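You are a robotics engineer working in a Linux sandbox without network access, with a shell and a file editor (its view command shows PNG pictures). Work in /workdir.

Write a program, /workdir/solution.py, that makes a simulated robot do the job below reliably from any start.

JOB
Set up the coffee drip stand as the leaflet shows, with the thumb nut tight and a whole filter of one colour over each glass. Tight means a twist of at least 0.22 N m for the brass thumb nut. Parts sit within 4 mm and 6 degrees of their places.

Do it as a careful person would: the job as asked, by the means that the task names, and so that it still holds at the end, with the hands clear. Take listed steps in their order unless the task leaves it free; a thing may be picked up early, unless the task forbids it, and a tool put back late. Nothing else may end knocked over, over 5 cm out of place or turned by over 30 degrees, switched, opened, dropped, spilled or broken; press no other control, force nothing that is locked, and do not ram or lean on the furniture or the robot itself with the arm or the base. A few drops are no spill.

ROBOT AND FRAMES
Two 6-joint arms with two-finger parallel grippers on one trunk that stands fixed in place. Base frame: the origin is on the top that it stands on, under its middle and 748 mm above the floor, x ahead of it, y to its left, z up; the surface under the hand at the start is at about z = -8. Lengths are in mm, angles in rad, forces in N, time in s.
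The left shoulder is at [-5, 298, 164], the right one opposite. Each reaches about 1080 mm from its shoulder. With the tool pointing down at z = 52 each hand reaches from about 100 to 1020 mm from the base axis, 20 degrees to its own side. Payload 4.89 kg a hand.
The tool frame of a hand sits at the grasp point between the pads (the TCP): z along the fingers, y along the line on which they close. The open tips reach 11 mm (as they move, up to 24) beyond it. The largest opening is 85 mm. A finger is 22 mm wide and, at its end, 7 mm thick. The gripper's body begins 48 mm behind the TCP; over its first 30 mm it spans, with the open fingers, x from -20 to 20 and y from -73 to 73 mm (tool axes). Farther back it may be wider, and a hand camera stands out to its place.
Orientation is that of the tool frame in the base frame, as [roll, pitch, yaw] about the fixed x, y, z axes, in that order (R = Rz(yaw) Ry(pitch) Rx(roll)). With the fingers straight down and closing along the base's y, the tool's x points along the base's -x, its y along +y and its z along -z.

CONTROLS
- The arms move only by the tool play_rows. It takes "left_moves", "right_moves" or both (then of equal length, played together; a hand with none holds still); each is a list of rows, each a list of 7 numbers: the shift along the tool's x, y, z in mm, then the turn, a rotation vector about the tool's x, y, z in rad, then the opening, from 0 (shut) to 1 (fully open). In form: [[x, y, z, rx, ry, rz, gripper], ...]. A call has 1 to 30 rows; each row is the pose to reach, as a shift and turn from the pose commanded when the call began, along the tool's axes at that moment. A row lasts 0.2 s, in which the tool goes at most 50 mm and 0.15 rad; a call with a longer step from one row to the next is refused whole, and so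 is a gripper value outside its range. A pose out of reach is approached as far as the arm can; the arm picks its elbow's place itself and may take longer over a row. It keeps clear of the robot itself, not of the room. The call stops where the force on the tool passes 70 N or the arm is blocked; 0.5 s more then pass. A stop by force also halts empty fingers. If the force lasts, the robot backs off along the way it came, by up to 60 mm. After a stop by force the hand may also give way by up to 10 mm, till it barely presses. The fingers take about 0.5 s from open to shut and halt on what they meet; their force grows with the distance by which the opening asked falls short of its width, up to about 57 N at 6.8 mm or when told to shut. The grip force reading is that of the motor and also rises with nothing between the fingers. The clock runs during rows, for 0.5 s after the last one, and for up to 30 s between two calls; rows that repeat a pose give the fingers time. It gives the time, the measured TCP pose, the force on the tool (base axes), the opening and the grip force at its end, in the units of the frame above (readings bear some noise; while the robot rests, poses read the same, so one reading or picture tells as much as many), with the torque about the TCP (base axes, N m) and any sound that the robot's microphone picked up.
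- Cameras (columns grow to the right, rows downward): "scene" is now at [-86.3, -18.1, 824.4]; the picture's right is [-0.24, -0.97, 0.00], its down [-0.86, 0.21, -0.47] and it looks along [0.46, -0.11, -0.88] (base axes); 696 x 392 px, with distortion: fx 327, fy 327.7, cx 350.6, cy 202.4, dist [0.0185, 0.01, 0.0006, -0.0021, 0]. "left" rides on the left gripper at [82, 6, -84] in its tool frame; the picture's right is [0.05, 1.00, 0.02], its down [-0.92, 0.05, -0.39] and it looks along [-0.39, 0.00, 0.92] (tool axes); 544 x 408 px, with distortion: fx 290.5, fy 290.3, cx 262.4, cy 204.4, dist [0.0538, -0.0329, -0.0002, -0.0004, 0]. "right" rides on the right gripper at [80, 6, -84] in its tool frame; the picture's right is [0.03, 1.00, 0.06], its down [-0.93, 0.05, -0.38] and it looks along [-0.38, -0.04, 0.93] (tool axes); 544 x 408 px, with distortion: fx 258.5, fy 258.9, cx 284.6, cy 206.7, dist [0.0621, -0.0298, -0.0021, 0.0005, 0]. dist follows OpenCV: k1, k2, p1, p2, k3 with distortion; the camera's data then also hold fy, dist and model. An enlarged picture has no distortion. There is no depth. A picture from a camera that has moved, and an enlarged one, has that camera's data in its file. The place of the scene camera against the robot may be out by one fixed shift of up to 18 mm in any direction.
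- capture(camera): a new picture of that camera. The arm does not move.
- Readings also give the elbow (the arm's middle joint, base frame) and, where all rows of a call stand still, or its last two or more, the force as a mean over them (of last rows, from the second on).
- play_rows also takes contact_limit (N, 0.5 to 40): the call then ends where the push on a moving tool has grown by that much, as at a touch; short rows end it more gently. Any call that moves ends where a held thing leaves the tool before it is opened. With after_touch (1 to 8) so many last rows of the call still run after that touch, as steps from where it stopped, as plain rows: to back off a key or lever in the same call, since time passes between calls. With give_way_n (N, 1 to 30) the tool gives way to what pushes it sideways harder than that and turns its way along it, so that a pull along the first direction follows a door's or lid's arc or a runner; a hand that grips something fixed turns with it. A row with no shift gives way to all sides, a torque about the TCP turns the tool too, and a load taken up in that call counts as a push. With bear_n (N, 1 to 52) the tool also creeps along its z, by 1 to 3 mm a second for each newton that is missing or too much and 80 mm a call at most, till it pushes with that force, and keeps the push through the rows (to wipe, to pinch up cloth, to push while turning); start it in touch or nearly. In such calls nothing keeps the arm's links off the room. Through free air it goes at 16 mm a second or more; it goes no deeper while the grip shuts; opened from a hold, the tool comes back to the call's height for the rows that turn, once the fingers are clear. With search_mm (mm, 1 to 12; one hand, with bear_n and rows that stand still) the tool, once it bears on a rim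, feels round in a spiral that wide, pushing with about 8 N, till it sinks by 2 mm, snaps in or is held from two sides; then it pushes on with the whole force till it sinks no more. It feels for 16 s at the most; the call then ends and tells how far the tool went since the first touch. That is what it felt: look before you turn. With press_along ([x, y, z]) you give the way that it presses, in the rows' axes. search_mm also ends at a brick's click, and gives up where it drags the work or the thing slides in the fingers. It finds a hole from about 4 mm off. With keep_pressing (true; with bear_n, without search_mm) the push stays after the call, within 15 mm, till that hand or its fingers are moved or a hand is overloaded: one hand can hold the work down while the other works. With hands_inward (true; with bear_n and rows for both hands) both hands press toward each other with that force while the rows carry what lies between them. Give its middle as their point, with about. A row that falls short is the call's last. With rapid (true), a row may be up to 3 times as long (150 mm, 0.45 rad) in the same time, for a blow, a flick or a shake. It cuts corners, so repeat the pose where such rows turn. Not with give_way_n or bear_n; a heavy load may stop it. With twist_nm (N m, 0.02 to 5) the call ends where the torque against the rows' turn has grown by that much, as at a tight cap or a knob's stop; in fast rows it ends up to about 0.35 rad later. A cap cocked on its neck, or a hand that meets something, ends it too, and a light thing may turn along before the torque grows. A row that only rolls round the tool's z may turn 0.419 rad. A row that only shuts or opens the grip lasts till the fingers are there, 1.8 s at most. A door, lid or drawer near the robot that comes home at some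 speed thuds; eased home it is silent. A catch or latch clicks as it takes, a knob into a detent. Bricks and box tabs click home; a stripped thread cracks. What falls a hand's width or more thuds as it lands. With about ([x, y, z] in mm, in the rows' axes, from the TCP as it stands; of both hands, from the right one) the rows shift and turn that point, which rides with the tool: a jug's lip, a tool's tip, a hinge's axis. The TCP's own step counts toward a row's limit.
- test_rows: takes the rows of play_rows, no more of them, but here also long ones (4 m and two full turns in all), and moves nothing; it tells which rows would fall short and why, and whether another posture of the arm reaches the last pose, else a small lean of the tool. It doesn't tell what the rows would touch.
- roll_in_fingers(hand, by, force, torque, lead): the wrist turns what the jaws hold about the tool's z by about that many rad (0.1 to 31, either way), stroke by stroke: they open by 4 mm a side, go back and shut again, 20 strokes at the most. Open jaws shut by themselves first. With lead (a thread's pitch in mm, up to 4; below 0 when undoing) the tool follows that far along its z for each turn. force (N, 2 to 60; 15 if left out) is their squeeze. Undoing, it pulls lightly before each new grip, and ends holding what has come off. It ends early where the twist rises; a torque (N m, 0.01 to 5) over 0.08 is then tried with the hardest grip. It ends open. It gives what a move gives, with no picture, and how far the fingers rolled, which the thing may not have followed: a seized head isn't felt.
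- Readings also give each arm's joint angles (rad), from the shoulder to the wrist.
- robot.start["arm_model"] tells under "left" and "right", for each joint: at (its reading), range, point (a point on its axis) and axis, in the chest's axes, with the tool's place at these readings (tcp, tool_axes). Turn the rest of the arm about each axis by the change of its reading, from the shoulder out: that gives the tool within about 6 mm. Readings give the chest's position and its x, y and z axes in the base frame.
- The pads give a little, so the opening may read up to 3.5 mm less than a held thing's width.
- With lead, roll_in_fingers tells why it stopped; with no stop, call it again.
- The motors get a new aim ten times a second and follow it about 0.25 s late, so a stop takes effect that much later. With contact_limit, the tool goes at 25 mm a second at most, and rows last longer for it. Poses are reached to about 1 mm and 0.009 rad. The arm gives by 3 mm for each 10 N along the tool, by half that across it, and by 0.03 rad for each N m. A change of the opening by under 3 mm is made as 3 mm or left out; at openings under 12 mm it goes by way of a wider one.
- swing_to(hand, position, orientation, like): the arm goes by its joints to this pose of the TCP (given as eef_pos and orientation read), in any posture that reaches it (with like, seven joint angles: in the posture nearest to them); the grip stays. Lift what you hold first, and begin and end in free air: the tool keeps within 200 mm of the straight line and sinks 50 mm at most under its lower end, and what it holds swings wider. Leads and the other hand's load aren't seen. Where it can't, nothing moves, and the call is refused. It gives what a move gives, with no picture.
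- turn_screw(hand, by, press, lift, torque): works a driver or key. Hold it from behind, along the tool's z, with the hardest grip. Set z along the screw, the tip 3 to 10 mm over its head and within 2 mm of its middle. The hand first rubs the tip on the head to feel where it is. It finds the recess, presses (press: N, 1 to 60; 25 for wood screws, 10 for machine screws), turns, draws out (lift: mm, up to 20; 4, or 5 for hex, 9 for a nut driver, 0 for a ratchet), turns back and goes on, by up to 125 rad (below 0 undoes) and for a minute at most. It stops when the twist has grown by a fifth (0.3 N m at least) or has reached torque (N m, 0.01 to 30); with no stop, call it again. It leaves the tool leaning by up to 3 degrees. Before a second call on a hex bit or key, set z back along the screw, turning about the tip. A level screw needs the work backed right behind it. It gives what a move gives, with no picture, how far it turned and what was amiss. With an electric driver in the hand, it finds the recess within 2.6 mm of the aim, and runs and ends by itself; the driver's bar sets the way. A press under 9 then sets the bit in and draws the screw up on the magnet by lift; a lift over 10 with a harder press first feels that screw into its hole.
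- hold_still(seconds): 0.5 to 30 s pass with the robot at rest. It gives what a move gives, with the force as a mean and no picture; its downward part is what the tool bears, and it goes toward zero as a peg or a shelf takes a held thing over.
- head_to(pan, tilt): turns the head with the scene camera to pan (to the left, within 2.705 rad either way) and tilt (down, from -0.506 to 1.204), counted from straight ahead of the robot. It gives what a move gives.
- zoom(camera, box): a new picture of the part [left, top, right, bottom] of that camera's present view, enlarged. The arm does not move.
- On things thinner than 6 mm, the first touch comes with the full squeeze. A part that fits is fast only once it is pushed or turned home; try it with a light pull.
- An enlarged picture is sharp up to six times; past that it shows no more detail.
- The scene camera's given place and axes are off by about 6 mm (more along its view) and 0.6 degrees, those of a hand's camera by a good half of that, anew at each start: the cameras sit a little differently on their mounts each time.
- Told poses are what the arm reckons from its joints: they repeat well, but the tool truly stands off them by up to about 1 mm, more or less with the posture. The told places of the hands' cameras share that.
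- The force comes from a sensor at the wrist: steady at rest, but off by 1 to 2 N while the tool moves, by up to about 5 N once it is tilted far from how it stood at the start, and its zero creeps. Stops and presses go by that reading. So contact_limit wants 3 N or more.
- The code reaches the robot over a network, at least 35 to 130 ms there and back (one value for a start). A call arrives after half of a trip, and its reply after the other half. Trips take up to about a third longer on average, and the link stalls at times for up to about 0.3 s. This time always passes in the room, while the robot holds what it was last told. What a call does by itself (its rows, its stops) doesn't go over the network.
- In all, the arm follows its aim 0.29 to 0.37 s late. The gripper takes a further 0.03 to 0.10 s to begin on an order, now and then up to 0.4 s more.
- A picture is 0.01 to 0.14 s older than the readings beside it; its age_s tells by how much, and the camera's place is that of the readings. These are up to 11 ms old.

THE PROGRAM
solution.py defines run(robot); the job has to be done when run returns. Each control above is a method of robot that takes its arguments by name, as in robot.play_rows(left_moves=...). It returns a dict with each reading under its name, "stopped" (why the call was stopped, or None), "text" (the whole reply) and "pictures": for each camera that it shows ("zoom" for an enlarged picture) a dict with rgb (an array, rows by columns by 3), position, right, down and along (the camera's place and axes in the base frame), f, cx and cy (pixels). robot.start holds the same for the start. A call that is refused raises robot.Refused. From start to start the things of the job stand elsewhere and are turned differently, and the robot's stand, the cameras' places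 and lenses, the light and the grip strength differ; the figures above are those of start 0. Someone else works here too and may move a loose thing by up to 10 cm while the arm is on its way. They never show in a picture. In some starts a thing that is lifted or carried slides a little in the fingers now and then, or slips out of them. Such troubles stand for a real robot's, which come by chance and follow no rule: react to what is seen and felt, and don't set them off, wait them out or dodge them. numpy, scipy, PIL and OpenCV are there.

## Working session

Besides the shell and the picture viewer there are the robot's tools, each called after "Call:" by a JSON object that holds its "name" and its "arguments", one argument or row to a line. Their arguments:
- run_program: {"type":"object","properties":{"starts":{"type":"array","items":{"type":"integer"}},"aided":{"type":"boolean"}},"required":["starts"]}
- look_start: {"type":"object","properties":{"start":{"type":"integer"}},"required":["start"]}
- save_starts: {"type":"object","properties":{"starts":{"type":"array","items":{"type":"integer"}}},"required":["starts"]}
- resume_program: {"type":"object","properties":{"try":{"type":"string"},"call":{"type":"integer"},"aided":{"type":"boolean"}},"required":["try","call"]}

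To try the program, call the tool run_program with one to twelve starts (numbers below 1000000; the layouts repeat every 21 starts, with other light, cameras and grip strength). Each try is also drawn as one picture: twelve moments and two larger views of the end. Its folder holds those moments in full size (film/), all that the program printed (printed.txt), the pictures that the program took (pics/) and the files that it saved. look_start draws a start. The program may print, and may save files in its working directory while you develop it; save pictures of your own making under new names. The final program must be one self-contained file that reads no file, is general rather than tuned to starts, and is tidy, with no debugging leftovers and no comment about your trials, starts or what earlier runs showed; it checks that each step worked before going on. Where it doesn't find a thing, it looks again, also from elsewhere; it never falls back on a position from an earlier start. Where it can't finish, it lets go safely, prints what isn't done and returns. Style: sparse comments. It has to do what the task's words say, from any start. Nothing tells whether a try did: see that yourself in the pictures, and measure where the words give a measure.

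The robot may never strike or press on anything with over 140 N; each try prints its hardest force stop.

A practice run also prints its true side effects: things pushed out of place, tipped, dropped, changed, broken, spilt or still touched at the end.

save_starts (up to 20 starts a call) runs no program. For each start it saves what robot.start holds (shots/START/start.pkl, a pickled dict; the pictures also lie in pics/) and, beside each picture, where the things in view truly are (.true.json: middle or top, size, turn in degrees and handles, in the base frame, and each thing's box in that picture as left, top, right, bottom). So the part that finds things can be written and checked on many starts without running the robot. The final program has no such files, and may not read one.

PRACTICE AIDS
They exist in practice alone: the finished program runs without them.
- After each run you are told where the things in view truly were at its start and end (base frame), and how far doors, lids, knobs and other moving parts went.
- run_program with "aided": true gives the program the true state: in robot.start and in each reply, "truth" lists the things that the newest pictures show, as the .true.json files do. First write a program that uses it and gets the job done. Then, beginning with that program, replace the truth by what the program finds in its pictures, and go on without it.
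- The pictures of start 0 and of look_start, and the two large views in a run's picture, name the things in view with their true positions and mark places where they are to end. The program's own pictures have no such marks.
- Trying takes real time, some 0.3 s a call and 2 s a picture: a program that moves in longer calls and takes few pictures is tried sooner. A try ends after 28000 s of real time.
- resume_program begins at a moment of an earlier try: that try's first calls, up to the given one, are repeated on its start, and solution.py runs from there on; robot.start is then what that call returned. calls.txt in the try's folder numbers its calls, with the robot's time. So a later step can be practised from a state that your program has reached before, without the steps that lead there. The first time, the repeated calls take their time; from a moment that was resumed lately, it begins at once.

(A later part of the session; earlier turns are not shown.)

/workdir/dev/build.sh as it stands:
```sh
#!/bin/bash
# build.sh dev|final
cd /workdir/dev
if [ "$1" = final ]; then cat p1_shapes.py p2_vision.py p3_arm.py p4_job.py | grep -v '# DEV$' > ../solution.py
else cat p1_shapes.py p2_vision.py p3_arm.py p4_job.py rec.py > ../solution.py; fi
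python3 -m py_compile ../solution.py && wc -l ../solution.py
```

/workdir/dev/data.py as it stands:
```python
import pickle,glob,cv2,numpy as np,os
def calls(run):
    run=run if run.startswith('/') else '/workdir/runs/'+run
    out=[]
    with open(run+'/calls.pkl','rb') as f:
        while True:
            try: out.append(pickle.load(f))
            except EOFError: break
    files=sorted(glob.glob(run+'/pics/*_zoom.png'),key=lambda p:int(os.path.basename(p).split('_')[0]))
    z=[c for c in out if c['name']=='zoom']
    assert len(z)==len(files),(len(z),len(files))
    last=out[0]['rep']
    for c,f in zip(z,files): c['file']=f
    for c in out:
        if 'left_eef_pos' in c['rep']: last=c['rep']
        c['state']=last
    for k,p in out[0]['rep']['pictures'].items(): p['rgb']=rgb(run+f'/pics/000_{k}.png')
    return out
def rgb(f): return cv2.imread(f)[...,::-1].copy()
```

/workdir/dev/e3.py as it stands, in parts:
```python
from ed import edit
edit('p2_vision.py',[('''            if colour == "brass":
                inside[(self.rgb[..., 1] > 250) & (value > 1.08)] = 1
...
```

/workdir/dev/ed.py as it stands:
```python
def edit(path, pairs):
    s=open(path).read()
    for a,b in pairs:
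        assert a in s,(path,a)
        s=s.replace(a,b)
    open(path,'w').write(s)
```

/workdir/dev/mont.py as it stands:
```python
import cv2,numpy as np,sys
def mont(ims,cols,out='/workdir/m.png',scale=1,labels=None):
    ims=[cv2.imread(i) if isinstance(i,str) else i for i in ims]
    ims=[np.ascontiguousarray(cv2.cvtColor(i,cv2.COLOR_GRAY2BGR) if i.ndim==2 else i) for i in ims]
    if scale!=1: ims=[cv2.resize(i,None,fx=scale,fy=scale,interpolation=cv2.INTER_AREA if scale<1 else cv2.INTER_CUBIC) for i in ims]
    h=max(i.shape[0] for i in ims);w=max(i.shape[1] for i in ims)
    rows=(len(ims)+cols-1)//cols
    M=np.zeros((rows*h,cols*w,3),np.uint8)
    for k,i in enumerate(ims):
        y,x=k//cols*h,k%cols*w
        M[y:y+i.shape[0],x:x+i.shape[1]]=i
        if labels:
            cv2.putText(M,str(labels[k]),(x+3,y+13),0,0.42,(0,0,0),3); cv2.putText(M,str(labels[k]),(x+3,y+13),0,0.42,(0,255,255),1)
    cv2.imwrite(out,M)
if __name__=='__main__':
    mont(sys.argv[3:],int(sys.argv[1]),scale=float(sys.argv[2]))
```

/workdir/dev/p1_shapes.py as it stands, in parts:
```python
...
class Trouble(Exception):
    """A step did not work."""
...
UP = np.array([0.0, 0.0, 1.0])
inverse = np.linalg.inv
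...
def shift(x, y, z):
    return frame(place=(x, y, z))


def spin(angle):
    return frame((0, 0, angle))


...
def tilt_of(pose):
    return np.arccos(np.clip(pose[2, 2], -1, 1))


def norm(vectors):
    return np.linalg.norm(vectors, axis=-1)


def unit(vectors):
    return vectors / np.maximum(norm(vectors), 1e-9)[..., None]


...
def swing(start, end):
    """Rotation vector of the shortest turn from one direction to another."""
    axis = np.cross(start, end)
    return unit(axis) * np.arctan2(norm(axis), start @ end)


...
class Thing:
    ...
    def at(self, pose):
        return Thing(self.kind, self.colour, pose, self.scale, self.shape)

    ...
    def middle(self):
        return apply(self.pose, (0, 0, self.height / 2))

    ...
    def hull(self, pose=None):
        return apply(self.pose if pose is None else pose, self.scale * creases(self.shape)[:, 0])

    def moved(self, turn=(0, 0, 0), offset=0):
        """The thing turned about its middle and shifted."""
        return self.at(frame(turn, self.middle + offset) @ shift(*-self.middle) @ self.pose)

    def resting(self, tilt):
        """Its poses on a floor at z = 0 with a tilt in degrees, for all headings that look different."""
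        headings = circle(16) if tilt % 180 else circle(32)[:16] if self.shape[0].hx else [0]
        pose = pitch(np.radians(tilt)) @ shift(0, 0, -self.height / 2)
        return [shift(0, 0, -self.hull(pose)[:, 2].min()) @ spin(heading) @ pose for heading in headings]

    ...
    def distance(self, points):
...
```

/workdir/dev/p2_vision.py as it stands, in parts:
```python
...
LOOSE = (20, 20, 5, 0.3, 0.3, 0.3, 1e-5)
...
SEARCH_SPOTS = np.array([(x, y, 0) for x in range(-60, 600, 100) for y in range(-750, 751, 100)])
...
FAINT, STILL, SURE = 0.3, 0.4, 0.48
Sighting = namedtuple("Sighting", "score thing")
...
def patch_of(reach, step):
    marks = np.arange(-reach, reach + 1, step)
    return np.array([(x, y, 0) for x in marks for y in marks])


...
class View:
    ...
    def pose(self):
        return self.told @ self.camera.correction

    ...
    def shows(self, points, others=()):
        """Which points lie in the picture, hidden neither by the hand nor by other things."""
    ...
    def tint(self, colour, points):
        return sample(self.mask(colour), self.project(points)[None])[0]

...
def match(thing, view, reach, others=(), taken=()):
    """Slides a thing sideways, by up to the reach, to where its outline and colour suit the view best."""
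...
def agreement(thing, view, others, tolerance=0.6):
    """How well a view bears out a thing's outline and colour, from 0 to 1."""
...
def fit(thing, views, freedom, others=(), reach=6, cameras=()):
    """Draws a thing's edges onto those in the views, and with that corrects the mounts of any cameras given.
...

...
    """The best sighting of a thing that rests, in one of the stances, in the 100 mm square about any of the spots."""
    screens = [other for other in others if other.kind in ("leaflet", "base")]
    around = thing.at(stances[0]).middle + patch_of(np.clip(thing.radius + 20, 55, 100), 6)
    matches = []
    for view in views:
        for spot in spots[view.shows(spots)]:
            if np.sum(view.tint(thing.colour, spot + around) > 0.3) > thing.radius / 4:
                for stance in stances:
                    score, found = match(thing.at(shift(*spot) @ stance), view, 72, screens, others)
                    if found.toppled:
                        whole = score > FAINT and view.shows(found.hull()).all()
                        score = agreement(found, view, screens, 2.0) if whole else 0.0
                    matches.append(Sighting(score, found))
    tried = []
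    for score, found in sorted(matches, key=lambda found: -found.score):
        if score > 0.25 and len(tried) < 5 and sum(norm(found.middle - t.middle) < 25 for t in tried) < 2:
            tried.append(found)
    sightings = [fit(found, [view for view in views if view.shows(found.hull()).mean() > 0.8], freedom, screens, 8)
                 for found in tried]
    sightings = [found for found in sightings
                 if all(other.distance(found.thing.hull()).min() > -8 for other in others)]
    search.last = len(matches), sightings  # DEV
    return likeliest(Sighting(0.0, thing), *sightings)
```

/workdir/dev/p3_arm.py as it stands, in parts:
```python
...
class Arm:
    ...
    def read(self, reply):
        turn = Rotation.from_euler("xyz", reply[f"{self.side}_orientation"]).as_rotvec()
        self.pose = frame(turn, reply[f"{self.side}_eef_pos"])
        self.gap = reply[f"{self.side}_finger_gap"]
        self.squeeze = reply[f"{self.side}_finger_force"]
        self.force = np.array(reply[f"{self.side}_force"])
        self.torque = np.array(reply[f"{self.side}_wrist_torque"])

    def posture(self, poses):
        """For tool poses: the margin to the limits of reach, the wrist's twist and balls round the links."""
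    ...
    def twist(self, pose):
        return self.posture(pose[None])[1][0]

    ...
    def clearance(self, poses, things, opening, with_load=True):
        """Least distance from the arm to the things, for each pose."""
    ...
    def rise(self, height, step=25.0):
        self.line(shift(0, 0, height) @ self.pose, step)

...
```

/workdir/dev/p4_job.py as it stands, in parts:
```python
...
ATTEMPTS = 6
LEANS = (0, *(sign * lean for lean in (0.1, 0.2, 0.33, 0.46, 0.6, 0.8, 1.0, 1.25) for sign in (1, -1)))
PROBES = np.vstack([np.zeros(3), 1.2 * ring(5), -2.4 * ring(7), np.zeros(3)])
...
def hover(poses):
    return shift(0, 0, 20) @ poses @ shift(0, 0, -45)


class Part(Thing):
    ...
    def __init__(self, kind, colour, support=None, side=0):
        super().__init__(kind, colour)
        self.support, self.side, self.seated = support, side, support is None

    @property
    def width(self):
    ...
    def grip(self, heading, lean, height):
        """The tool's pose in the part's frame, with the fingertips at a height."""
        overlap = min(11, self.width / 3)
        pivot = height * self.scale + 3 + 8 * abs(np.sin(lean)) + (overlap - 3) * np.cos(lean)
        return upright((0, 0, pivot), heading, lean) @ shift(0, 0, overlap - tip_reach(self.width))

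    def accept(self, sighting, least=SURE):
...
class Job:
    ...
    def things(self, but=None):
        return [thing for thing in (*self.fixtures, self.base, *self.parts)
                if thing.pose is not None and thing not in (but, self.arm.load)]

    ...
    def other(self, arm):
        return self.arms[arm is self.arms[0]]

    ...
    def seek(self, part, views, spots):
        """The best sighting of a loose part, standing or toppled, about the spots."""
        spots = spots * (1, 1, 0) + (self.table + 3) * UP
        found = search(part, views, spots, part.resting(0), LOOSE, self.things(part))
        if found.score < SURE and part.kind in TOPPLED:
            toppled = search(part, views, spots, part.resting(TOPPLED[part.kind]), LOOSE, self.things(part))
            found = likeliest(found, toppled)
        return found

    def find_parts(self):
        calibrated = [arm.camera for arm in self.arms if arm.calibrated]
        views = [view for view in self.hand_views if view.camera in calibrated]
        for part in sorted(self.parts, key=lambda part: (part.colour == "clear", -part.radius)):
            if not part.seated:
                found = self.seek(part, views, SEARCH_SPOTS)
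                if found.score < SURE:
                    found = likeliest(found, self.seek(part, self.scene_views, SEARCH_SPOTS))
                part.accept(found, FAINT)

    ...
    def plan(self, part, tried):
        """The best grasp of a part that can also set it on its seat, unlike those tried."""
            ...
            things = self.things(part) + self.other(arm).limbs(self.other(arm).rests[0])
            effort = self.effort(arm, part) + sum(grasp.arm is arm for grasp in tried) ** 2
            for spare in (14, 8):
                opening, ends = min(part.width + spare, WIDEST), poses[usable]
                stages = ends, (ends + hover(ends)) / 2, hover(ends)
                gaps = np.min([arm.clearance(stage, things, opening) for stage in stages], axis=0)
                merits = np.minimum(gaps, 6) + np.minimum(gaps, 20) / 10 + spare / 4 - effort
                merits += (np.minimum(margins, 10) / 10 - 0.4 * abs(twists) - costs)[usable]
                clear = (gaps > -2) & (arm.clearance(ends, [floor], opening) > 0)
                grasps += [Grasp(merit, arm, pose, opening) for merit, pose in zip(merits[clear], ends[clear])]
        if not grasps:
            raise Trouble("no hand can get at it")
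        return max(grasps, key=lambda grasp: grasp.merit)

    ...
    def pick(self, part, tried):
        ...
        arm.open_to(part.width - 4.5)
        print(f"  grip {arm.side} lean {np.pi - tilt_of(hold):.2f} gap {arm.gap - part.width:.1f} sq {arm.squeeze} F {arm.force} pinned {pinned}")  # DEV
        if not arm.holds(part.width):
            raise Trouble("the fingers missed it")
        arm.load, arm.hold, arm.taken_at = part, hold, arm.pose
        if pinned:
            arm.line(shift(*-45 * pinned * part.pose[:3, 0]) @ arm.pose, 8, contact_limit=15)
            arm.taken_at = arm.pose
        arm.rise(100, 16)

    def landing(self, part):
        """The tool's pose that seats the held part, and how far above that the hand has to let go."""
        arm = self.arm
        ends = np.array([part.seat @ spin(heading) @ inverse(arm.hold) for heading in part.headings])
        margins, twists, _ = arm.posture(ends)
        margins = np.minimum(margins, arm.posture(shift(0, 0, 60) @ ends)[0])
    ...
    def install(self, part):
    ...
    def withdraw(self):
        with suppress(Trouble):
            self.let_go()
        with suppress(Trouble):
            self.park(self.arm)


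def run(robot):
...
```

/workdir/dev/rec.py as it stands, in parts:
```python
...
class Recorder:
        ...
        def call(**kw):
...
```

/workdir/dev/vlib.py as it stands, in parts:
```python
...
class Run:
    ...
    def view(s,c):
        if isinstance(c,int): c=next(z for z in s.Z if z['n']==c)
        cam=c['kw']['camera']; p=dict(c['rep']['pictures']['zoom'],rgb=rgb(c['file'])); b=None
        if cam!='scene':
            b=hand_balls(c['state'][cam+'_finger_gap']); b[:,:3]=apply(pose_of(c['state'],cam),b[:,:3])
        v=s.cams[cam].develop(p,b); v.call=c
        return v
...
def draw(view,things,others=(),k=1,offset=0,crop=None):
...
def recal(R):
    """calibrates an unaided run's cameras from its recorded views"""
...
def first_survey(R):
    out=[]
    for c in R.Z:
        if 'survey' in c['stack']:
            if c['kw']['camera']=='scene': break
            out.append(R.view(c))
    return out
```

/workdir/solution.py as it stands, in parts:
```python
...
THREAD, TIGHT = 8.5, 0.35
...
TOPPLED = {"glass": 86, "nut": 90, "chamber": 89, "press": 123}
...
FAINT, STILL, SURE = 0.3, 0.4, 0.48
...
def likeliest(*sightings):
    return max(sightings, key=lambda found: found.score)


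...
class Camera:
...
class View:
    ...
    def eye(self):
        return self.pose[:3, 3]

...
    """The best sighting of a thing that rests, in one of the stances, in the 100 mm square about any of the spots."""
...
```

```bash
cd /workdir/dev; grep -A3 '^391 t=' ../runs/020_start118/out.txt; grep 'find_parts clear' ../runs/020_start13/out.txt; cat > t_c.py <<'E'
from vlib import *
exec(open('p4_job.py').read()); note=lambda *a:None
R=Run('020_start118'); recal(R); J=Job(R)
for a in J.arms: a.calibrated=True
for p in (J.base,*J.parts): p.scale=R.scale
J.base.pose=R.base.pose@spin(np.pi*(R.base.pose[1,0]<0))
for p in J.parts[:9]: p.pose=p.seat
part=J.parts[9]
c=[c for c in R.Z if c['tag']=='red press'][0]; v=R.view(c)
f=J.seek(part,[v],np.array([[368,514,0.]])); part.pose=f.thing.pose; print(f.score,part.middle,np.degrees(tilt_of(part.pose)),part.pose[:3,2],part.hull()[:,2].min(),J.table)
floor = Thing("floor", pose=shift(0, 0, part.hull()[:, 2].min()))
for lean in (1.25,-1.25,1.45,-1.45,1.57,-1.57):
  for h in (5,9):
    frames=np.array([part.grip(hd,lean,h) for hd in part.headings]); poses=part.pose@frames; k=poses[:,2,2].argmin()
    for arm in J.arms:
        at_seat = np.min([arm.posture(shift(0, 0, rise) @ part.seat @ frames)[0] for rise in (0, 70)], axis=0).max()
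        print(lean,h,arm.side,'down',poses[k,2,2].round(2),'margin',arm.posture(poses)[0][k].round(),arm.posture(hover(poses))[0][k].round(),'seat',at_seat.round(),'floor',arm.clearance(poses,[floor],part.width+8)[k].round(1),'self',arm.clearance(poses,[part],part.width+8)[k].round(1))
mont([draw(v,[part])],1)
E
python3 t_c.py & cat > t_d.py <<'E'
from vlib import *
R=Run('020_start13'); recal(R); views=first_survey(R)
g=Thing('glass','clear',None,R.scale); spots=SEARCH_SPOTS+(R.base.pose[2,3]+3)*UP
import inspect
M=[]
for v in views:
    for spot in spots[v.shows(spots)]:
      if norm(spot[:2]-(284,673))<120 or norm(spot[:2]-(195,14))<80 or norm(spot[:2]-(584,347))<80:
        for p in g.resting(86):
            s,f=match(g.at(shift(*spot)@p),v,72)
            if s>FAINT: M.append((agreement(f,v,(),2.0),agreement.last,s,v.shows(f.hull()).all(),f,v))
M.sort(key=lambda m:-m[0])
for m in M[:14]:
    f=fit(m[4],[w for w in views if w.shows(m[4].hull()).mean()>.8],LOOSE,(),8)
    print(np.round(m[0],2),np.round(m[1],2),round(m[2],2),m[3],m[4].middle.round(),m[5].call['n'],'fit',round(f.score,2),f.thing.middle.round(),np.round(fit.last[2],2))
E
python3 t_d.py > o1.txt; wait; cat o1.txt
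```

```text
391 t=594 red press #0
  inspect red press 0.76 [368.8 513.9   5.8] tilt 123 d [ 0.7 -0.5 -0.5]
red press: no hand can get at it
398 t=611 red press #1
  find_parts clear glass 0.70 [ 285.1 -216.8   34.8] tilt 0 d [ 10.9 -15.9  -2.6]
  find_parts clear glass 0.56 [584.7 347.1  24.3] tilt 88 
  find_parts clear glass 0.61 [194.7  13.5  24.8] tilt 87 
  find_parts clear glass 0.57 [192.4  13.5  26. ] tilt 87 
  find_parts clear glass 0.60 [195.2  13.7  25.2] tilt 87 
  find_parts clear glass 0.61 [194.9  13.6  25.5] tilt 87 
  find_parts clear glass 0.59 [193.   13.6  25.7] tilt 87 
0.7575149803405333 [368.71 513.85   6.26] 123.3854798186477 [-0.77 -0.32 -0.55] -6.794049500740819 -5.875904319326818
1.25 5 left down -0.62 margin -97.0 -130.0 seat 16.0 floor -190.3 self 2.1
1.25 5 right down -0.62 margin 19.0 40.0 seat 157.0 floor 1.5 self 2.1
1.25 9 left down -0.62 margin -100.0 -134.0 seat 16.0 floor -192.5 self 3.5
1.25 9 right down -0.62 margin 21.0 42.0 seat 157.0 floor -0.8 self 3.5
-1.25 5 left down -0.62 margin -97.0 -130.0 seat 143.0 floor -190.3 self 2.1
-1.25 5 right down -0.62 margin 19.0 40.0 seat 38.0 floor -1.8 self 2.1
-1.25 9 left down -0.62 margin -100.0 -134.0 seat 143.0 floor -192.5 self 3.5
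-1.25 9 right down -0.62 margin 21.0 42.0 seat 36.0 floor -4.0 self 3.5
1.45 5 left down -0.76 margin -147.0 -90.0 seat 26.0 floor -110.4 self 2.0
1.45 5 right down -0.76 margin 11.0 26.0 seat 156.0 floor 2.4 self 2.0
1.45 9 left down -0.76 margin -139.0 -93.0 seat 26.0 floor -48.7 self 3.5
1.45 9 right down -0.76 margin 13.0 28.0 seat 156.0 floor 0.1 self 3.5
-1.45 5 left down -0.76 margin -147.0 -90.0 seat 136.0 floor -110.4 self 2.0
-1.45 5 right down -0.76 margin 11.0 26.0 seat 19.0 floor 2.4 self 2.0
-1.45 9 left down -0.76 margin -139.0 -93.0 seat 135.0 floor -48.7 self 3.5
-1.45 9 right down -0.76 margin 13.0 28.0 seat 18.0 floor 0.1 self 3.5
1.57 5 left down -0.83 margin -131.0 -83.0 seat 27.0 floor 3.1 self 1.2
1.57 5 right down -0.83 margin 1.0 12.0 seat 155.0 floor 3.1 self 1.2
1.57 9 left down -0.83 margin -136.0 -82.0 seat 27.0 floor 0.8 self 3.5
1.57 9 right down -0.83 margin 3.0 14.0 seat 155.0 floor 0.8 self 3.5
-1.57 5 left down -0.83 margin -131.0 -83.0 seat 131.0 floor 3.1 self 1.2
-1.57 5 right down -0.83 margin 1.0 12.0 seat 11.0 floor 3.1 self 1.2
-1.57 9 left down -0.83 margin -136.0 -82.0 seat 130.0 floor 0.8 self 3.5
-1.57 9 right down -0.83 margin 3.0 14.0 seat 11.0 floor 0.8 self 3.5
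0.58 [0.58 1.  ] 0.45 True [283. 679.  24.] 36 fit 0.41 [283. 679.  24.] [0.51 0.36 0.35]
0.47 [0.47 0.99] 0.44 True [283. 677.  24.] 36 fit 0.41 [283. 679.  24.] [0.51 0.36 0.35]
0.43 [0.43 1.  ] 0.41 True [281. 677.  24.] 40 fit 0.41 [283. 679.  24.] [0.51 0.36 0.35]
0.41 [0.41 1.  ] 0.43 True [282. 676.  24.] 39 fit 0.41 [283. 679.  24.] [0.51 0.36 0.35]
0.37 [0.37 0.8 ] 0.32 True [198.   8.  24.] 10 fit 0.23 [202.   8.  22.] [0.31 0.32 0.06]
0.36 [0.36 0.99] 0.36 True [283. 675.  24.] 36 fit 0.4 [283. 679.  24.] [0.5  0.35 0.34]
0.34 [0.34 0.82] 0.35 True [206.   2.  24.] 11 fit 0.11 [207.  -0.  12.] [0.26 0.25 0.06 0.08 0.03]
0.34 [0.34 0.96] 0.51 True [191. 656.  24.] 40 fit 0.3 [191. 655.  24.] [0.27 0.32]
0.33 [0.33 1.  ] 0.41 True [554. 353.  24.] 32 fit 0.12 [553. 352.  27.] [0.12 0.28 0.09 0.08 0.04]
0.32 [0.33 0.79] 0.34 True [199.   9.  24.] 11 fit 0.25 [203.   8.  22.] [0.36 0.35 0.05]
0.31 [0.31 1.  ] 0.38 True [283. 679.  24.] 39 fit 0.41 [283. 679.  24.] [0.51 0.36 0.35]
0.29 [0.29 0.96] 0.51 True [191. 656.  24.] 39 fit 0.3 [191. 655.  24.] [0.27 0.32]
0.29 [0.29 1.  ] 0.43 True [284. 679.  24.] 39 fit 0.27 [285. 679.  22.] [0.37 0.23 0.2 ]
0.29 [0.29 1.  ] 0.38 True [282. 678.  24.] 40 fit 0.41 [283. 679.  24.] [0.51 0.36 0.35]
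```

View /workdir/m.png

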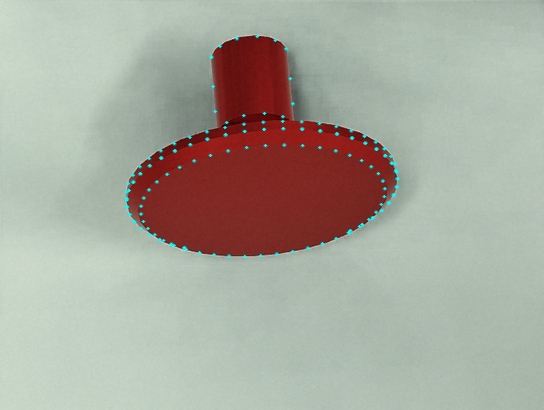

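```bash
cd /workdir/dev; cat > e4.py <<'E'
from ed import edit
edit('p4_job.py',[
('0.6, 0.8, 1.0, 1.25)','0.6, 0.8, 1.0, 1.25, 1.45, 1.8, 2.1)'),
('''        self.support, self.side, self.seated = support, side, support is None
''','''        self.support, self.side, self.seated = support, side, support is None
        self.false_leads = []
'''),
('''        pivot = height * self.scale + 3 + 8 * abs(np.sin(lean)) + (overlap - 3) * np.cos(lean)
''','''        pivot = height * self.scale + 3 + 8 * abs(np.sin(lean)) + (overlap - 3) * np.cos(lean)
        pivot += self.radius * np.tan(max(abs(lean) - np.pi / 2, 0))
'''),
('''        spots = spots * (1, 1, 0) + (self.table + 3) * UP
        found = search(part, views, spots, part.resting(0), LOOSE, self.things(part))
        if found.score < SURE and part.kind in TOPPLED:
            toppled = search(part, views, spots, part.resting(TOPPLED[part.kind]), LOOSE, self.things(part))
            found = likeliest(found, toppled)
''','''        spots, others = spots * (1, 1, 0) + (self.table + 3) * UP, self.things(part) + part.false_leads
        found = search(part, views, spots, part.resting(0), LOOSE, others)
        if found.score < SURE and part.kind in TOPPLED and views is not self.scene_views:
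            found = likeliest(found, search(part, views, spots, part.resting(TOPPLED[part.kind]), LOOSE, others))
'''),
('''        if not part.seated:
            part.pose = None
''','''        if not part.seated:
            part.false_leads.append(part.at(part.pose))
            part.pose = None
'''),
])
E
python3 e4.py; sed -i 's/for lean in (1.25,-1.25,1.45,-1.45,1.57,-1.57)/for lean in (1.45,1.8,-1.8,2.1,-2.1)/; s/for h in (5,9)/for h in (5,)/; s/for arm in J.arms:$/for arm in J.arms[:1]:/' t_c.py; echo "print([apply(part.pose@part.grip(part.headings[k],-2.1,5),(x,0,tip_reach(13)))-apply(part.pose,(0,0,27*R.scale)) for x in (-11,11)])" >> t_c.py; python3 t_c.py
cat > resume.py <<'E'
"""resume.py RUN NDONE [NSTOP]: builds a dev solution that continues RUN with the first NDONE parts seated"""
from vlib import *
import re,base64,subprocess
exec(open('p4_job.py').read())
R=Run(sys.argv[1]); recal(R); n=int(sys.argv[2]); stop=int(sys.argv[3]) if len(sys.argv)>3 else 12
out=open(f'/workdir/runs/{R.name}/out.txt').read()
st=dict(R.start); st['pictures']={k:dict(p,rgb=p['rgb'].shape) for k,p in st['pictures'].items()}
g=np.array(re.findall(r'  inspect clear glass \S+ \[(.*?)\].*\n  sits',out)[0].split(),float)
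pose=R.base.pose@spin(np.pi*((g-R.base.middle)@R.base.pose[:3,0]<0))
leaf=np.array(re.search(r'leaflet \S+ \S+ \[(.*)\]',out).group(1).split(),float)
S=dict(start=st,base=pose.tolist(),scale=float(R.scale),leaf=leaf.tolist(),cal={c:R.cams[c].correction.tolist() for c in ('left','right')})
subprocess.run(['./build.sh','dev'])
open('../solution.py','a').write(f'''
def _run(robot):
    import base64
    S=_pk.loads(base64.b64decode({base64.b64encode(pickle.dumps(S))!r}))
    for p in S['start']['pictures'].values(): p['rgb']=np.zeros(p['rgb'])
    robot.start=S['start']; job=Job(robot); now=robot.hold_still(seconds=.5)
    for a in job.arms: a.read(now); a.opening=min(a.gap,85); a.calibrated=True; a.camera.correction=np.array(S['cal'][a.side])
    job.arm=min(job.arms,key=lambda arm: arm.sign*arm.pose[1,3])
    job.scene=Camera(robot,'scene',robot.capture(camera='scene')['pictures']['scene'],np.eye(4))
    job.base.pose=np.array(S['base']); job.fixtures.append(Thing('leaflet',pose=shift(*S['leaf'],0)))
    for p in (job.base,*job.parts): p.scale=S['scale']
    for p in job.parts[:{n}]: p.pose=shift(0,0,-THREAD*(p.kind=='nut'))@p.seat; p.seated=True
    try:
        for p in job.parts[{n}:{stop}]: job.install(p)
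        print('done')
    finally: job.withdraw()
''')
E
python3 resume.py 020_start13 1 2; grep -n '#0' ../runs/020_start13/out.txt
```

```text
0.7575149803405333 [368.71 513.85   6.26] 123.3854798186477 [-0.77 -0.32 -0.55] -6.794049500740819 -5.875904319326818
1.45 5 left down -0.76 margin -147.0 -90.0 seat 26.0 floor -110.4 self 2.0
1.8 5 left down -0.94 margin -59.0 -28.0 seat 30.0 floor 1.9 self 1.9
-1.8 5 left down -0.94 margin -59.0 -28.0 seat 126.0 floor 1.9 self 1.9
2.1 5 left down -1.0 margin 12.0 12.0 seat 43.0 floor 0.4 self 0.4
-2.1 5 left down -1.0 margin 27.0 63.0 seat 133.0 floor 0.4 self 0.4
[array([10.46,  4.34, -3.81]), array([-9.83, -4.08, -4.98])]
1454 ../solution.py
19:83 t=112 clear glass #0
30:106 t=172 clear glass #0
```

```bash
cd /workdir/dev; cat > e5.py <<'E'
from ed import edit
edit('p4_job.py',[
('pivot += self.radius * np.tan','pivot += (self.radius + 3) * np.tan'),
('''        arm.rise(100, 16)
''','''        arm.rise(100, 16)
        if hold[2, 2] > 0:
            # Held from beneath, it is laid down with its top away from the arm, where the hand can get at that.
            level = unit(np.array([part.pose[:3, 2], part.middle - arm.foot]) * (1, 1, 0))
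            arm.taken_at = part.moved(swing(*level)).pose @ inverse(hold)
            raise Trouble("it has to be turned round first")
'''),
])
E
python3 e5.py; python3 resume.py 020_start13 1 2
```

```text
1459 ../solution.py
```

Call:
{"name": "resume_program", "arguments": {
  "try": "020_start13",
  "call": 106
}}

```text
start 13: the program ran to its end; ended at 519 s after 223 calls; force stops 0; side effects: none; picture: runs/021_start13/film.png
truly, at the start (base frame, mm): phin stand base middle [392.0, 225.0, 64.0], turned -99.0 degrees; filter bridge middle [224.0, 261.0, 0.0], turned -95.0 degrees; green phin saucer middle [209.0, -12.0, 7.0], turned 171.0 degrees; green phin chamber middle [216.0, -201.0, 23.0], turned -89.0 degrees; green phin press middle [308.0, -57.0, 11.0], turned 20.0 degrees; green phin lid middle [115.0, -107.0, 8.0], turned 147.0 degrees; tasting glass middle [284.0, 673.0, 29.0], turned -164.0 degrees; red phin chamber middle [188.0, 636.0, 26.0], turned -20.0 degrees; red phin press middle [462.0, 539.0, 7.0], turned -163.0 degrees; tasting glass middle [285.0, -217.0, 36.0], turned -92.0 degrees; brass thumb nut middle [233.0, 670.0, 7.0], turned -177.0 degrees; drip stand leaflet middle [642.0, 184.0, 126.0], turned -82.0 degrees; yellow t-shirt middle [593.0, 701.0, 40.0], its own corners (two of the hem, then the upper outer ends) [[665.0, 652.0, -5.0], [639.0, 713.0, -5.0], [575.0, 813.0, -5.0], [673.0, 733.0, -5.0]], the middle of its top edge [598.0, 756.0, 65.0], 12% lying open; navy parts tray middle [259.0, -124.0, -1.0], turned -89.0 degrees; teal shorts middle [640.0, -233.0, 27.0], its own corners (two of the hem, then the upper outer ends) [[594.0, -224.0, -5.0], [610.0, -354.0, -5.0], [714.0, -347.0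, -1.0], [732.0, -198.0, -4.0]], the middle of its top edge [665.0, -307.0, -5.0], 18% lying open
truly, at the end (base frame, mm): phin stand base middle [392.0, 225.0, 64.0], turned -99.0 degrees; filter bridge middle [224.0, 261.0, 0.0], turned -95.0 degrees; green phin saucer middle [209.0, -12.0, 7.0], turned 171.0 degrees; green phin chamber middle [216.0, -201.0, 23.0], turned -89.0 degrees; green phin press middle [308.0, -57.0, 11.0], turned 20.0 degrees; green phin lid middle [115.0, -107.0, 8.0], turned 147.0 degrees; tasting glass middle [284.0, 673.0, 29.0], turned -164.0 degrees; red phin saucer middle [223.0, 420.0, 18.0], turned -86.0 degrees; red phin chamber middle [188.0, 636.0, 26.0], turned -20.0 degrees; red phin press middle [462.0, 539.0, 7.0], turned -163.0 degrees; tasting glass middle [405.0, 305.0, 50.0], turned -55.0 degrees; brass thumb nut middle [233.0, 670.0, 7.0], turned -177.0 degrees
CRASH
```

```bash
cd /workdir; d=$(ls -d runs/*_start13 | tail -1); echo $d; grep -v 'find_parts [rgwb]' $d/out.txt | cut -c1-150 | head -40; cd dev; python3 resume.py 020_start118 9 10
```

```text
runs/021_start13
2 t=173 clear glass #0
  find_parts clear glass 0.56 [584.9 345.7  24.3] tilt 88 
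  inspect clear glass 0.56 [589.  344.3  24.3] tilt 93 d [ 4.2 -1.4  0. ]
clear glass: no hand can get at it
43 t=239 clear glass #1
  inspect clear glass 0.56 [588.6 345.9  24.3] tilt 94 d [-0.4  1.6  0. ]
clear glass: no hand can get at it
47 t=242 clear glass #2
  inspect clear glass 0.56 [591.5 345.5  24.3] tilt 93 d [ 2.8 -0.4  0. ]
clear glass: no hand can get at it
51 t=246 clear glass #3
  find_parts clear glass 0.38 [176.9 169.6  38.3] tilt 7 d [-414.6 -175.9   14. ]
  inspect clear glass 0.04 LOW [164.4 167.7  38.2] tilt 12 d [-12.5  -2.   -0.1]
  inspect clear glass 0.32 [212.  177.   34.1] tilt 1 d [35.2  7.4 -4.1]
  inspect clear glass 0.15 LOW [213.3 179.9  38.2] tilt 4 d [1.2 2.9 4. ]
  inspect clear glass 0.25 LOW [275.1  31.6  24.8] tilt 94 d [  63.  -145.4   -9.4]
  inspect clear glass 0.24 LOW [217.8 174.3  31.1] tilt 13 d [ 5.8 -2.7 -3.1]
  inspect clear glass 0.28 LOW [225.6 170.2  31.7] tilt 1 d [13.5 -6.9 -2.4]
  inspect clear glass 0.22 LOW [212.5 177.8  28.6] tilt 15 d [ 0.4  0.8 -5.5]
  inspect clear glass 0.34 [217.3 180.6  34.4] tilt 2 d [5.3 3.6 0.2]
clear glass: it is not where it was
109 t=337 clear glass #4
  find_parts clear glass 0.37 [174.7 168.4  37.7] tilt 4 
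  inspect clear glass 0.04 LOW [169.6 163.4  37.8] tilt 13 d [-5.1 -5.   0.1]
  inspect clear glass 0.21 LOW [270.4  56.2  36.1] tilt 2 d [  95.8 -112.3   -1.6]
  inspect clear glass 0.03 LOW [166.9 162.2  37.6] tilt 12 d [-7.8 -6.3 -0.1]
  inspect clear glass 0.26 LOW [251.7  73.8  36.4] tilt 3 d [ 77.  -94.6  -1.3]
  inspect clear glass 0.06 LOW [168.8 173.2  37.9] tilt 8 d [-5.9  4.7  0.2]
  inspect clear glass 0.25 LOW [279.6 351.6  35.4] tilt 3 d [104.9 183.2  -2.3]
  inspect clear glass 0.04 LOW [169.2 165.2  37.8] tilt 15 d [-5.5 -3.2  0.1]
  inspect clear glass 0.26 LOW [141.4 -34.4  35.3] tilt 12 d [ -33.2 -202.9   -2.4]
clear glass: it is not where it was
166 t=427 clear glass #5
  find_parts clear glass 0.56 [582.2 347.1  24.3] tilt 88 
  inspect clear glass 0.00 LOW [582.2 347.1  24.3] tilt 88 d [0. 0. 0.]
  inspect clear glass 0.56 [573.4 363.8  24.4] tilt 72 d [-8.8 16.7  0.1]
  inspect clear glass 0.09 LOW [573.4 366.   24.4] tilt 74 d [-0.   2.2 -0. ]
  inspect clear glass 0.56 [750.3 355.2  23.5] tilt 91 d [176.9  -8.6  -0.9]
  inspect clear glass 0.06 LOW [747.7 357.   24.2] tilt 112 d [-2.6  1.8  0.7]
  inspect clear glass 0.56 [684.1 370.7  24.5] tilt 82 d [-66.2  15.4   1. ]
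1459 ../solution.py
```

Call:
{"name": "resume_program", "arguments": {
  "try": "020_start118",
  "call": 391
}}

```text
start 118: the program ran to its end; ended at 770 s after 162 calls; force stops 0; side effects: none; picture: runs/022_start118/film.png
truly, at the start (base frame, mm): phin stand base middle [392.0, 225.0, 64.0], turned -99.0 degrees; filter bridge middle [224.0, 261.0, 0.0], turned -95.0 degrees; green phin saucer middle [209.0, -12.0, 7.0], turned 171.0 degrees; green phin chamber middle [216.0, -201.0, 23.0], turned -89.0 degrees; green phin press middle [308.0, -57.0, 11.0], turned 20.0 degrees; green phin lid middle [115.0, -107.0, 8.0], turned 147.0 degrees; tasting glass middle [278.0, 615.0, 40.0], turned -88.0 degrees; red phin saucer middle [224.0, 419.0, 18.0], turned -86.0 degrees; red phin chamber middle [188.0, 635.0, 26.0], turned -20.0 degrees; red phin press middle [368.0, 514.0, 7.0], turned -87.0 degrees; tasting glass middle [285.0, -217.0, 36.0], turned -92.0 degrees; brass thumb nut middle [233.0, 672.0, 7.0], turned -177.0 degrees; drip stand leaflet middle [642.0, 184.0, 126.0], turned -82.0 degrees
truly, at the end (base frame, mm): phin stand base middle [392.0, 225.0, 64.0], turned -99.0 degrees; filter bridge middle [392.0, 226.0, 115.0], turned -99.0 degrees; green phin saucer middle [406.0, 305.0, 124.0], turned -134.0 degrees; green phin chamber middle [406.0, 305.0, 149.0], turned -97.0 degrees; green phin press middle [405.0, 306.0, 153.0], turned 26.0 degrees; green phin lid middle [115.0, -107.0, 8.0], turned 147.0 degrees; tasting glass middle [380.0, 146.0, 50.0], turned 143.0 degrees; red phin saucer middle [379.0, 147.0, 124.0], turned -144.0 degrees; red phin chamber middle [379.0, 147.0, 149.0],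 turned -135.0 degrees; red phin press middle [368.0, 514.0, 7.0], turned -87.0 degrees; tasting glass middle [405.0, 305.0, 50.0], turned -53.0 degrees; brass thumb nut middle [392.0, 225.0, 130.0], turned -29.0 degrees
CRASH
```

```bash
cd /workdir; d=$(ls -d runs/*_start118 | tail -1); echo $d; grep -v 'find_parts [gwb]' $d/out.txt | cut -c1-150 | head -50
```

```text
runs/022_start118
2 t=595 red press #0
  find_parts red lid 0.87 [184.  559.4  13.7] tilt 1 
  find_parts red press 0.50 [344.  179.6  12.3] tilt 7 
  inspect red press 0.00 LOW [344.  179.6  12.3] tilt 7 d [0. 0. 0.]
  inspect red press 0.15 LOW [488.2 182.3  11.4] tilt 6 d [144.2   2.6  -0.9]
  inspect red press 0.00 LOW [344.  179.6  12.3] tilt 7 d [0. 0. 0.]
  inspect red press 0.03 LOW [460.7  13.4   9.6] tilt 2 d [ 116.7 -166.2   -2.7]
  inspect red press 0.00 LOW [344.  179.6  12.3] tilt 7 d [0. 0. 0.]
  inspect red press 0.12 LOW [478.1  92.6  10.8] tilt 10 d [134.1 -87.   -1.5]
  inspect red press 0.00 LOW [344.  179.6  12.3] tilt 7 d [0. 0. 0.]
  inspect red press 0.13 LOW [446.4 128.7  11.5] tilt 4 d [102.4 -50.9  -0.8]
red press: it is not where it was
57 t=655 red press #1
  find_parts red lid 0.87 [183.1 559.1  13.6] tilt 2 d [-1.  -0.3 -0.1]
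  find_parts red press 0.78 [367.5 513.9   6.7] tilt 123 
  inspect red press 0.78 [368.5 513.4   5.7] tilt 123 d [ 0.9 -0.5 -1. ]
red press: no hand can get at it
103 t=706 red press #2
  inspect red press 0.77 [368.5 513.6   5.8] tilt 123 d [0.1 0.2 0.1]
red press: no hand can get at it
107 t=709 red press #3
  find_parts red lid 0.89 [184.1 559.6  12. ] tilt 2 d [ 1.   0.5 -1.6]
  find_parts red press 0.76 [368.5 514.4   5.9] tilt 123 d [0.  0.8 0.1]
  inspect red press 0.78 [368.4 513.6   5.8] tilt 123 d [-0.1 -0.8 -0.1]
red press: no hand can get at it
151 t=758 red press #4
  inspect red press 0.77 [368.7 514.    5.8] tilt 123 d [ 0.2  0.4 -0. ]
red press: no hand can get at it
155 t=761 red press #5
  inspect red press 0.76 [368.4 514.    5.8] tilt 123 d [-0.2  0.  -0. ]
red press: no hand can get at it
Traceback (most recent call last):
  File "solution.py", line 1458, in run
    try: _run(Recorder(robot))
         ~~~~^^^^^^^^^^^^^^^^^
  File "solution.py", line 1473, in _run
    for p in job.parts[9:10]: job.install(p)
                              ~~~~~~~~~~~^^^
  File "solution.py", line 1398, in install
    raise Trouble(f"the {part} could not be fitted")
<run_path>.Trouble: the red press could not be fitted
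```

```bash
cd /workdir/dev; cat > e6.py <<'E'
from ed import edit
s=open('p2_vision.py').read()
a=s.index('def search(')
s=s[:a]+'''def search(thing, views, spots, stances, freedom, others=()):
    """The best sighting of a thing that rests, in one of the stances, in the 100 mm square about any of the spots."""
    screens = [other for other in others if other.kind in ("leaflet", "base")]
    around = thing.at(stances[0]).middle + patch_of(np.clip(thing.radius + 20, 55, 100), 6)

    def in_sight(found, view):
        return view.shows(found.hull(), screens).mean() > (0.97 if found.toppled else 0.8)

    matches = []
    for view in views:
        for spot in spots[view.shows(spots)]:
            if np.sum(view.tint(thing.colour, spot + around) > 0.3) > thing.radius / 4:
                for stance in stances:
                    score, found = match(thing.at(shift(*spot) @ stance), view, 72, screens, others)
                    if score > 0.25 and in_sight(found, view):
                        matches.append(Sighting(agreement(found, view, (), 2.0) if found.toppled else score, found))
    leads = []
    for _, found in sorted(matches, key=lambda found: -found.score):
        if len(leads) < 5 and sum(norm(found.middle - lead.middle) < 25 for lead in leads) < 2:
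            leads.append(found)
    sightings = [fit(lead, [view for view in views if in_sight(lead, view)], freedom, screens, 8) for lead in leads]
    sightings = [found for found in sightings
                 if all(other.distance(found.thing.hull()).min() > -8 for other in others)]
    search.last = len(matches), sightings  # DEV
    return likeliest(Sighting(0.0, thing), *sightings)
'''
open('p2_vision.py','w').write(s)
edit('p4_job.py',[('[floor], opening) > 0)','[floor], opening) > -1.5)')])
edit('resume.py',[("        print('done')\n","        print('done')\n    except Trouble as e: print('stopped',e)\n")])
E
python3 e6.py; cat >> t_c.py <<'E'
g=J.plan(part,[]); print(g.merit,g.arm.side,np.pi-tilt_of(inverse(g.pose)@part.pose),g.opening)
level = unit(np.array([part.pose[:3, 2], part.middle - g.arm.foot]) * (1, 1, 0)); hold=inverse(g.pose)@part.pose
part.pose=part.moved(swing(*level)).pose; print('twist',g.arm.twist(g.pose),g.arm.twist(part.pose@inverse(hold)))
g=J.plan(part,[g]); print(g.merit,g.arm.side,np.pi-tilt_of(inverse(g.pose)@part.pose),g.opening)
J.arm=g.arm; J.arm.load=part; J.arm.hold=inverse(g.pose)@part.pose; J.other(J.arm).pose=J.other(J.arm).rests[0]
print(J.landing(part))
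E
python3 t_c.py | tail -9 & cat > t_d.py <<'E'
from vlib import *
exec(open('p4_job.py').read())
def note(p,f,l): print('  ',p,round(f.score,2),None if f.thing.pose is None else (f.thing.middle.round(),round(np.degrees(tilt_of(f.thing.pose)))),[round(float(s.score),2) for s in search.last[1]])
import re
for name in sys.argv[1:]:
    R=Run(name); recal(R); J=Job(R); out=open(f'/workdir/runs/{name}/out.txt').read()
    for a in J.arms: a.calibrated=True; a.camera=R.cams[a.side]
    for p in (J.base,*J.parts): p.scale=R.scale
    J.base.pose=R.base.pose; J.hand_views=first_survey(R)
    J.fixtures.append(Thing('leaflet',pose=shift(*np.array(re.search(r'leaflet \S+ \S+ \[(.*)\]',out).group(1).split(),float),0)))
    t=time.time(); J.find_parts(); print(name,time.time()-t)
E
python3 t_d.py 020_start13 > o1.txt; wait; cat o1.txt
```

```text
-2.1 5 left down -1.0 margin 25.0 61.0 seat 133.0 floor -0.6 self 1.9
[array([ 9.11,  3.78, -4.77]), array([-11.18,  -4.64,  -5.95])]
-9.188812998952164 left 2.1 27.395885551637193
twist -0.3621948165867855 2.748766953120154
-8.21029708970461 left 1.25 27.395885551637193
(array([[  0.2 ,   0.78,  -0.6 , 390.73],
       [  0.25,  -0.63,  -0.74, 160.06],
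       [ -0.95,   0.  ,  -0.32, 162.1 ],
       [  0.  ,   0.  ,   0.  ,   1.  ]]), np.float64(32.0))
   wooden bridge 0.77 (array([224., 262.,  -2.]), 0) [0.77, 0.77]
   green saucer 0.74 (array([209., -12.,   5.]), 2) [0.74, 0.74, 0.12, 0.11, 0.08]
   red saucer 0.63 (array([223., 421.,  17.]), 3) [0.63, 0.63, 0.25, 0.25, 0.17]
   green lid 0.83 (array([ 114., -108.,    6.]), 1) [0.83, 0.83, 0.49, 0.52, 0.4]
   red lid 0.76 (array([184., 562.,  20.]), 2) [0.76, 0.76, 0.34, 0.37, 0.37]
   green chamber 0.67 (array([ 216., -201.,   22.]), 1) [0.67, 0.66, 0.0, 0.0, 0.01]
   red chamber 0.54 (array([188., 637.,  27.]), 3) [0.54, 0.53, 0.0, 0.0, 0.0]
   green press 0.84 (array([308., -56.,  11.]), 1) [0.84, 0.84, 0.36, 0.06, 0.06]
   red press 0.53 (array([462., 542.,   5.]), 119) [0.53, 0.25, 0.09, 0.08, 0.08]
   brass nut 0.61 (array([231., 671.,   9.]), 10) [0.61, 0.61, 0.11, 0.12, 0.13]
   clear glass 0.7 (array([ 285., -217.,   35.]), 0) [0.69, 0.7, 0.32, 0.31]
   clear glass 0.41 (array([283., 679.,  24.]), 91) []
020_start13 124.27230858802795
```

```bash
cd /workdir/dev; python3 resume.py 020_start13 1 2
```

```text
1460 ../solution.py
```

Call:
{"name": "resume_program", "arguments": {
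  "try": "020_start13",
  "call": 106
}}

```text
start 13: the program ran to its end; ended at 270 s after 66 calls; force stops 0; side effects: none; picture: runs/023_start13/film.png
truly, at the start (base frame, mm): phin stand base middle [392.0, 225.0, 64.0], turned -99.0 degrees; filter bridge middle [224.0, 261.0, 0.0], turned -95.0 degrees; green phin saucer middle [209.0, -12.0, 7.0], turned 171.0 degrees; green phin chamber middle [216.0, -201.0, 23.0], turned -89.0 degrees; green phin press middle [308.0, -57.0, 11.0], turned 20.0 degrees; green phin lid middle [115.0, -107.0, 8.0], turned 147.0 degrees; tasting glass middle [284.0, 673.0, 29.0], turned -164.0 degrees; red phin chamber middle [188.0, 636.0, 26.0], turned -20.0 degrees; red phin press middle [462.0, 539.0, 7.0], turned -163.0 degrees; tasting glass middle [285.0, -217.0, 36.0], turned -92.0 degrees; brass thumb nut middle [233.0, 670.0, 7.0], turned -177.0 degrees; drip stand leaflet middle [642.0, 184.0, 126.0], turned -82.0 degrees; yellow t-shirt middle [593.0, 701.0, 40.0], its own corners (two of the hem, then the upper outer ends) [[665.0, 652.0, -5.0], [639.0, 713.0, -5.0], [575.0, 813.0, -5.0], [673.0, 733.0, -5.0]], the middle of its top edge [598.0, 756.0, 65.0], 12% lying open; navy parts tray middle [259.0, -124.0, -1.0], turned -89.0 degrees; teal shorts middle [640.0, -233.0, 27.0], its own corners (two of the hem, then the upper outer ends) [[594.0, -224.0, -5.0], [610.0, -354.0, -5.0], [714.0, -347.0, -1.0], [732.0, -198.0, -4.0]], the middle of its top edge [665.0, -307.0, -5.0], 18% lying open
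truly, at the end (base frame, mm): phin stand base middle [392.0, 225.0, 64.0], turned -99.0 degrees; filter bridge middle [224.0, 261.0, 0.0], turned -95.0 degrees; green phin saucer middle [209.0, -12.0, 7.0], turned 171.0 degrees; green phin chamber middle [216.0, -201.0, 23.0], turned -89.0 degrees; green phin press middle [308.0, -57.0, 11.0], turned 20.0 degrees; green phin lid middle [115.0, -107.0, 8.0], turned 147.0 degrees; tasting glass middle [380.0, 146.0, 50.0], turned -173.0 degrees; red phin saucer middle [223.0, 420.0, 18.0], turned -86.0 degrees; red phin chamber middle [188.0, 636.0, 26.0], turned -20.0 degrees; red phin press middle [462.0, 539.0, 7.0], turned -163.0 degrees; tasting glass middle [405.0, 305.0, 50.0], turned -55.0 degrees; brass thumb nut middle [233.0, 670.0, 7.0], turned -177.0 degrees
```

```bash
cd /workdir; d=$(ls -d runs/*_start13 | tail -1); echo $d; grep -v 'find_parts [rgwb]' $d/out.txt | cut -c1-150 | head -32; cd dev; python3 resume.py 020_start118 9 10
```

```text
runs/023_start13
2 t=173 clear glass #0
  find_parts clear glass 0.49 [283.4 675.5  29.3] tilt 82 
  inspect clear glass 0.76 [283.9 675.1  31.3] tilt 75 d [ 0.5 -0.5  2. ]
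  pick clear glass 0.77 [283.2 673.4  27.4] tilt 81 d [-0.7 -1.6 -3.9]
  pick? clear glass 0.74 [283.4 673.4  27.9] tilt 81 d [0.2 0.  0.4]
  grip left lean 0.33 gap 0.5 sq 45.7 F [-3.1  0.7  0.5] pinned 0
  measure_hold? clear glass 0.82 [399.8 153.5 148. ] tilt 19 d [-0.1 -0.1  0.3]
  place? wooden base 0.74 [392.4 225.6  63.6] tilt 0 d [0.7 0.4 0. ]
  measure_hold? clear glass 0.74 [379.5 146.5  76.4] tilt 1 d [-0.9  0.2  0.1]
  touch True -0.2 drop 0.0 at [0.4 0.6]
  inspect clear glass 0.88 [380.2 146.4  48.7] tilt 0 d [ 0.2  0.2 -1.8]
  sits [ 0.2  0.2 -1.8] tilt 0.00
done
1460 ../solution.py
```

Call:
{"name": "resume_program", "arguments": {
  "try": "020_start118",
  "call": 391
}}

```text
start 118: the program ran to its end; ended at 866 s after 200 calls; force stops 0; side effects: none; picture: runs/024_start118/film.png
truly, at the start (base frame, mm): phin stand base middle [392.0, 225.0, 64.0], turned -99.0 degrees; filter bridge middle [224.0, 261.0, 0.0], turned -95.0 degrees; green phin saucer middle [209.0, -12.0, 7.0], turned 171.0 degrees; green phin chamber middle [216.0, -201.0, 23.0], turned -89.0 degrees; green phin press middle [308.0, -57.0, 11.0], turned 20.0 degrees; green phin lid middle [115.0, -107.0, 8.0], turned 147.0 degrees; tasting glass middle [278.0, 615.0, 40.0], turned -88.0 degrees; red phin saucer middle [224.0, 419.0, 18.0], turned -86.0 degrees; red phin chamber middle [188.0, 635.0, 26.0], turned -20.0 degrees; red phin press middle [368.0, 514.0, 7.0], turned -87.0 degrees; tasting glass middle [285.0, -217.0, 36.0], turned -92.0 degrees; brass thumb nut middle [233.0, 672.0, 7.0], turned -177.0 degrees; drip stand leaflet middle [642.0, 184.0, 126.0], turned -82.0 degrees
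truly, at the end (base frame, mm): phin stand base middle [392.0, 225.0, 64.0], turned -99.0 degrees; filter bridge middle [392.0, 226.0, 115.0], turned -99.0 degrees; green phin saucer middle [406.0, 305.0, 124.0], turned -134.0 degrees; green phin chamber middle [406.0, 305.0, 149.0], turned -97.0 degrees; green phin press middle [405.0, 306.0, 153.0], turned 26.0 degrees; green phin lid middle [115.0, -107.0, 8.0], turned 147.0 degrees; tasting glass middle [380.0, 146.0, 50.0], turned 143.0 degrees; red phin saucer middle [379.0, 147.0, 124.0], turned -144.0 degrees; red phin chamber middle [379.0, 147.0, 149.0], turned -135.0 degrees; red phin press middle [355.0, 519.0, 7.0], turned 53.0 degrees; red phin lid middle [183.0, 559.0, 12.0], turned -5.0 degrees; tasting glass middle [405.0, 305.0, 50.0], turned -53.0 degrees; brass thumb nut middle [392.0, 225.0, 130.0], turned -29.0 degrees
```

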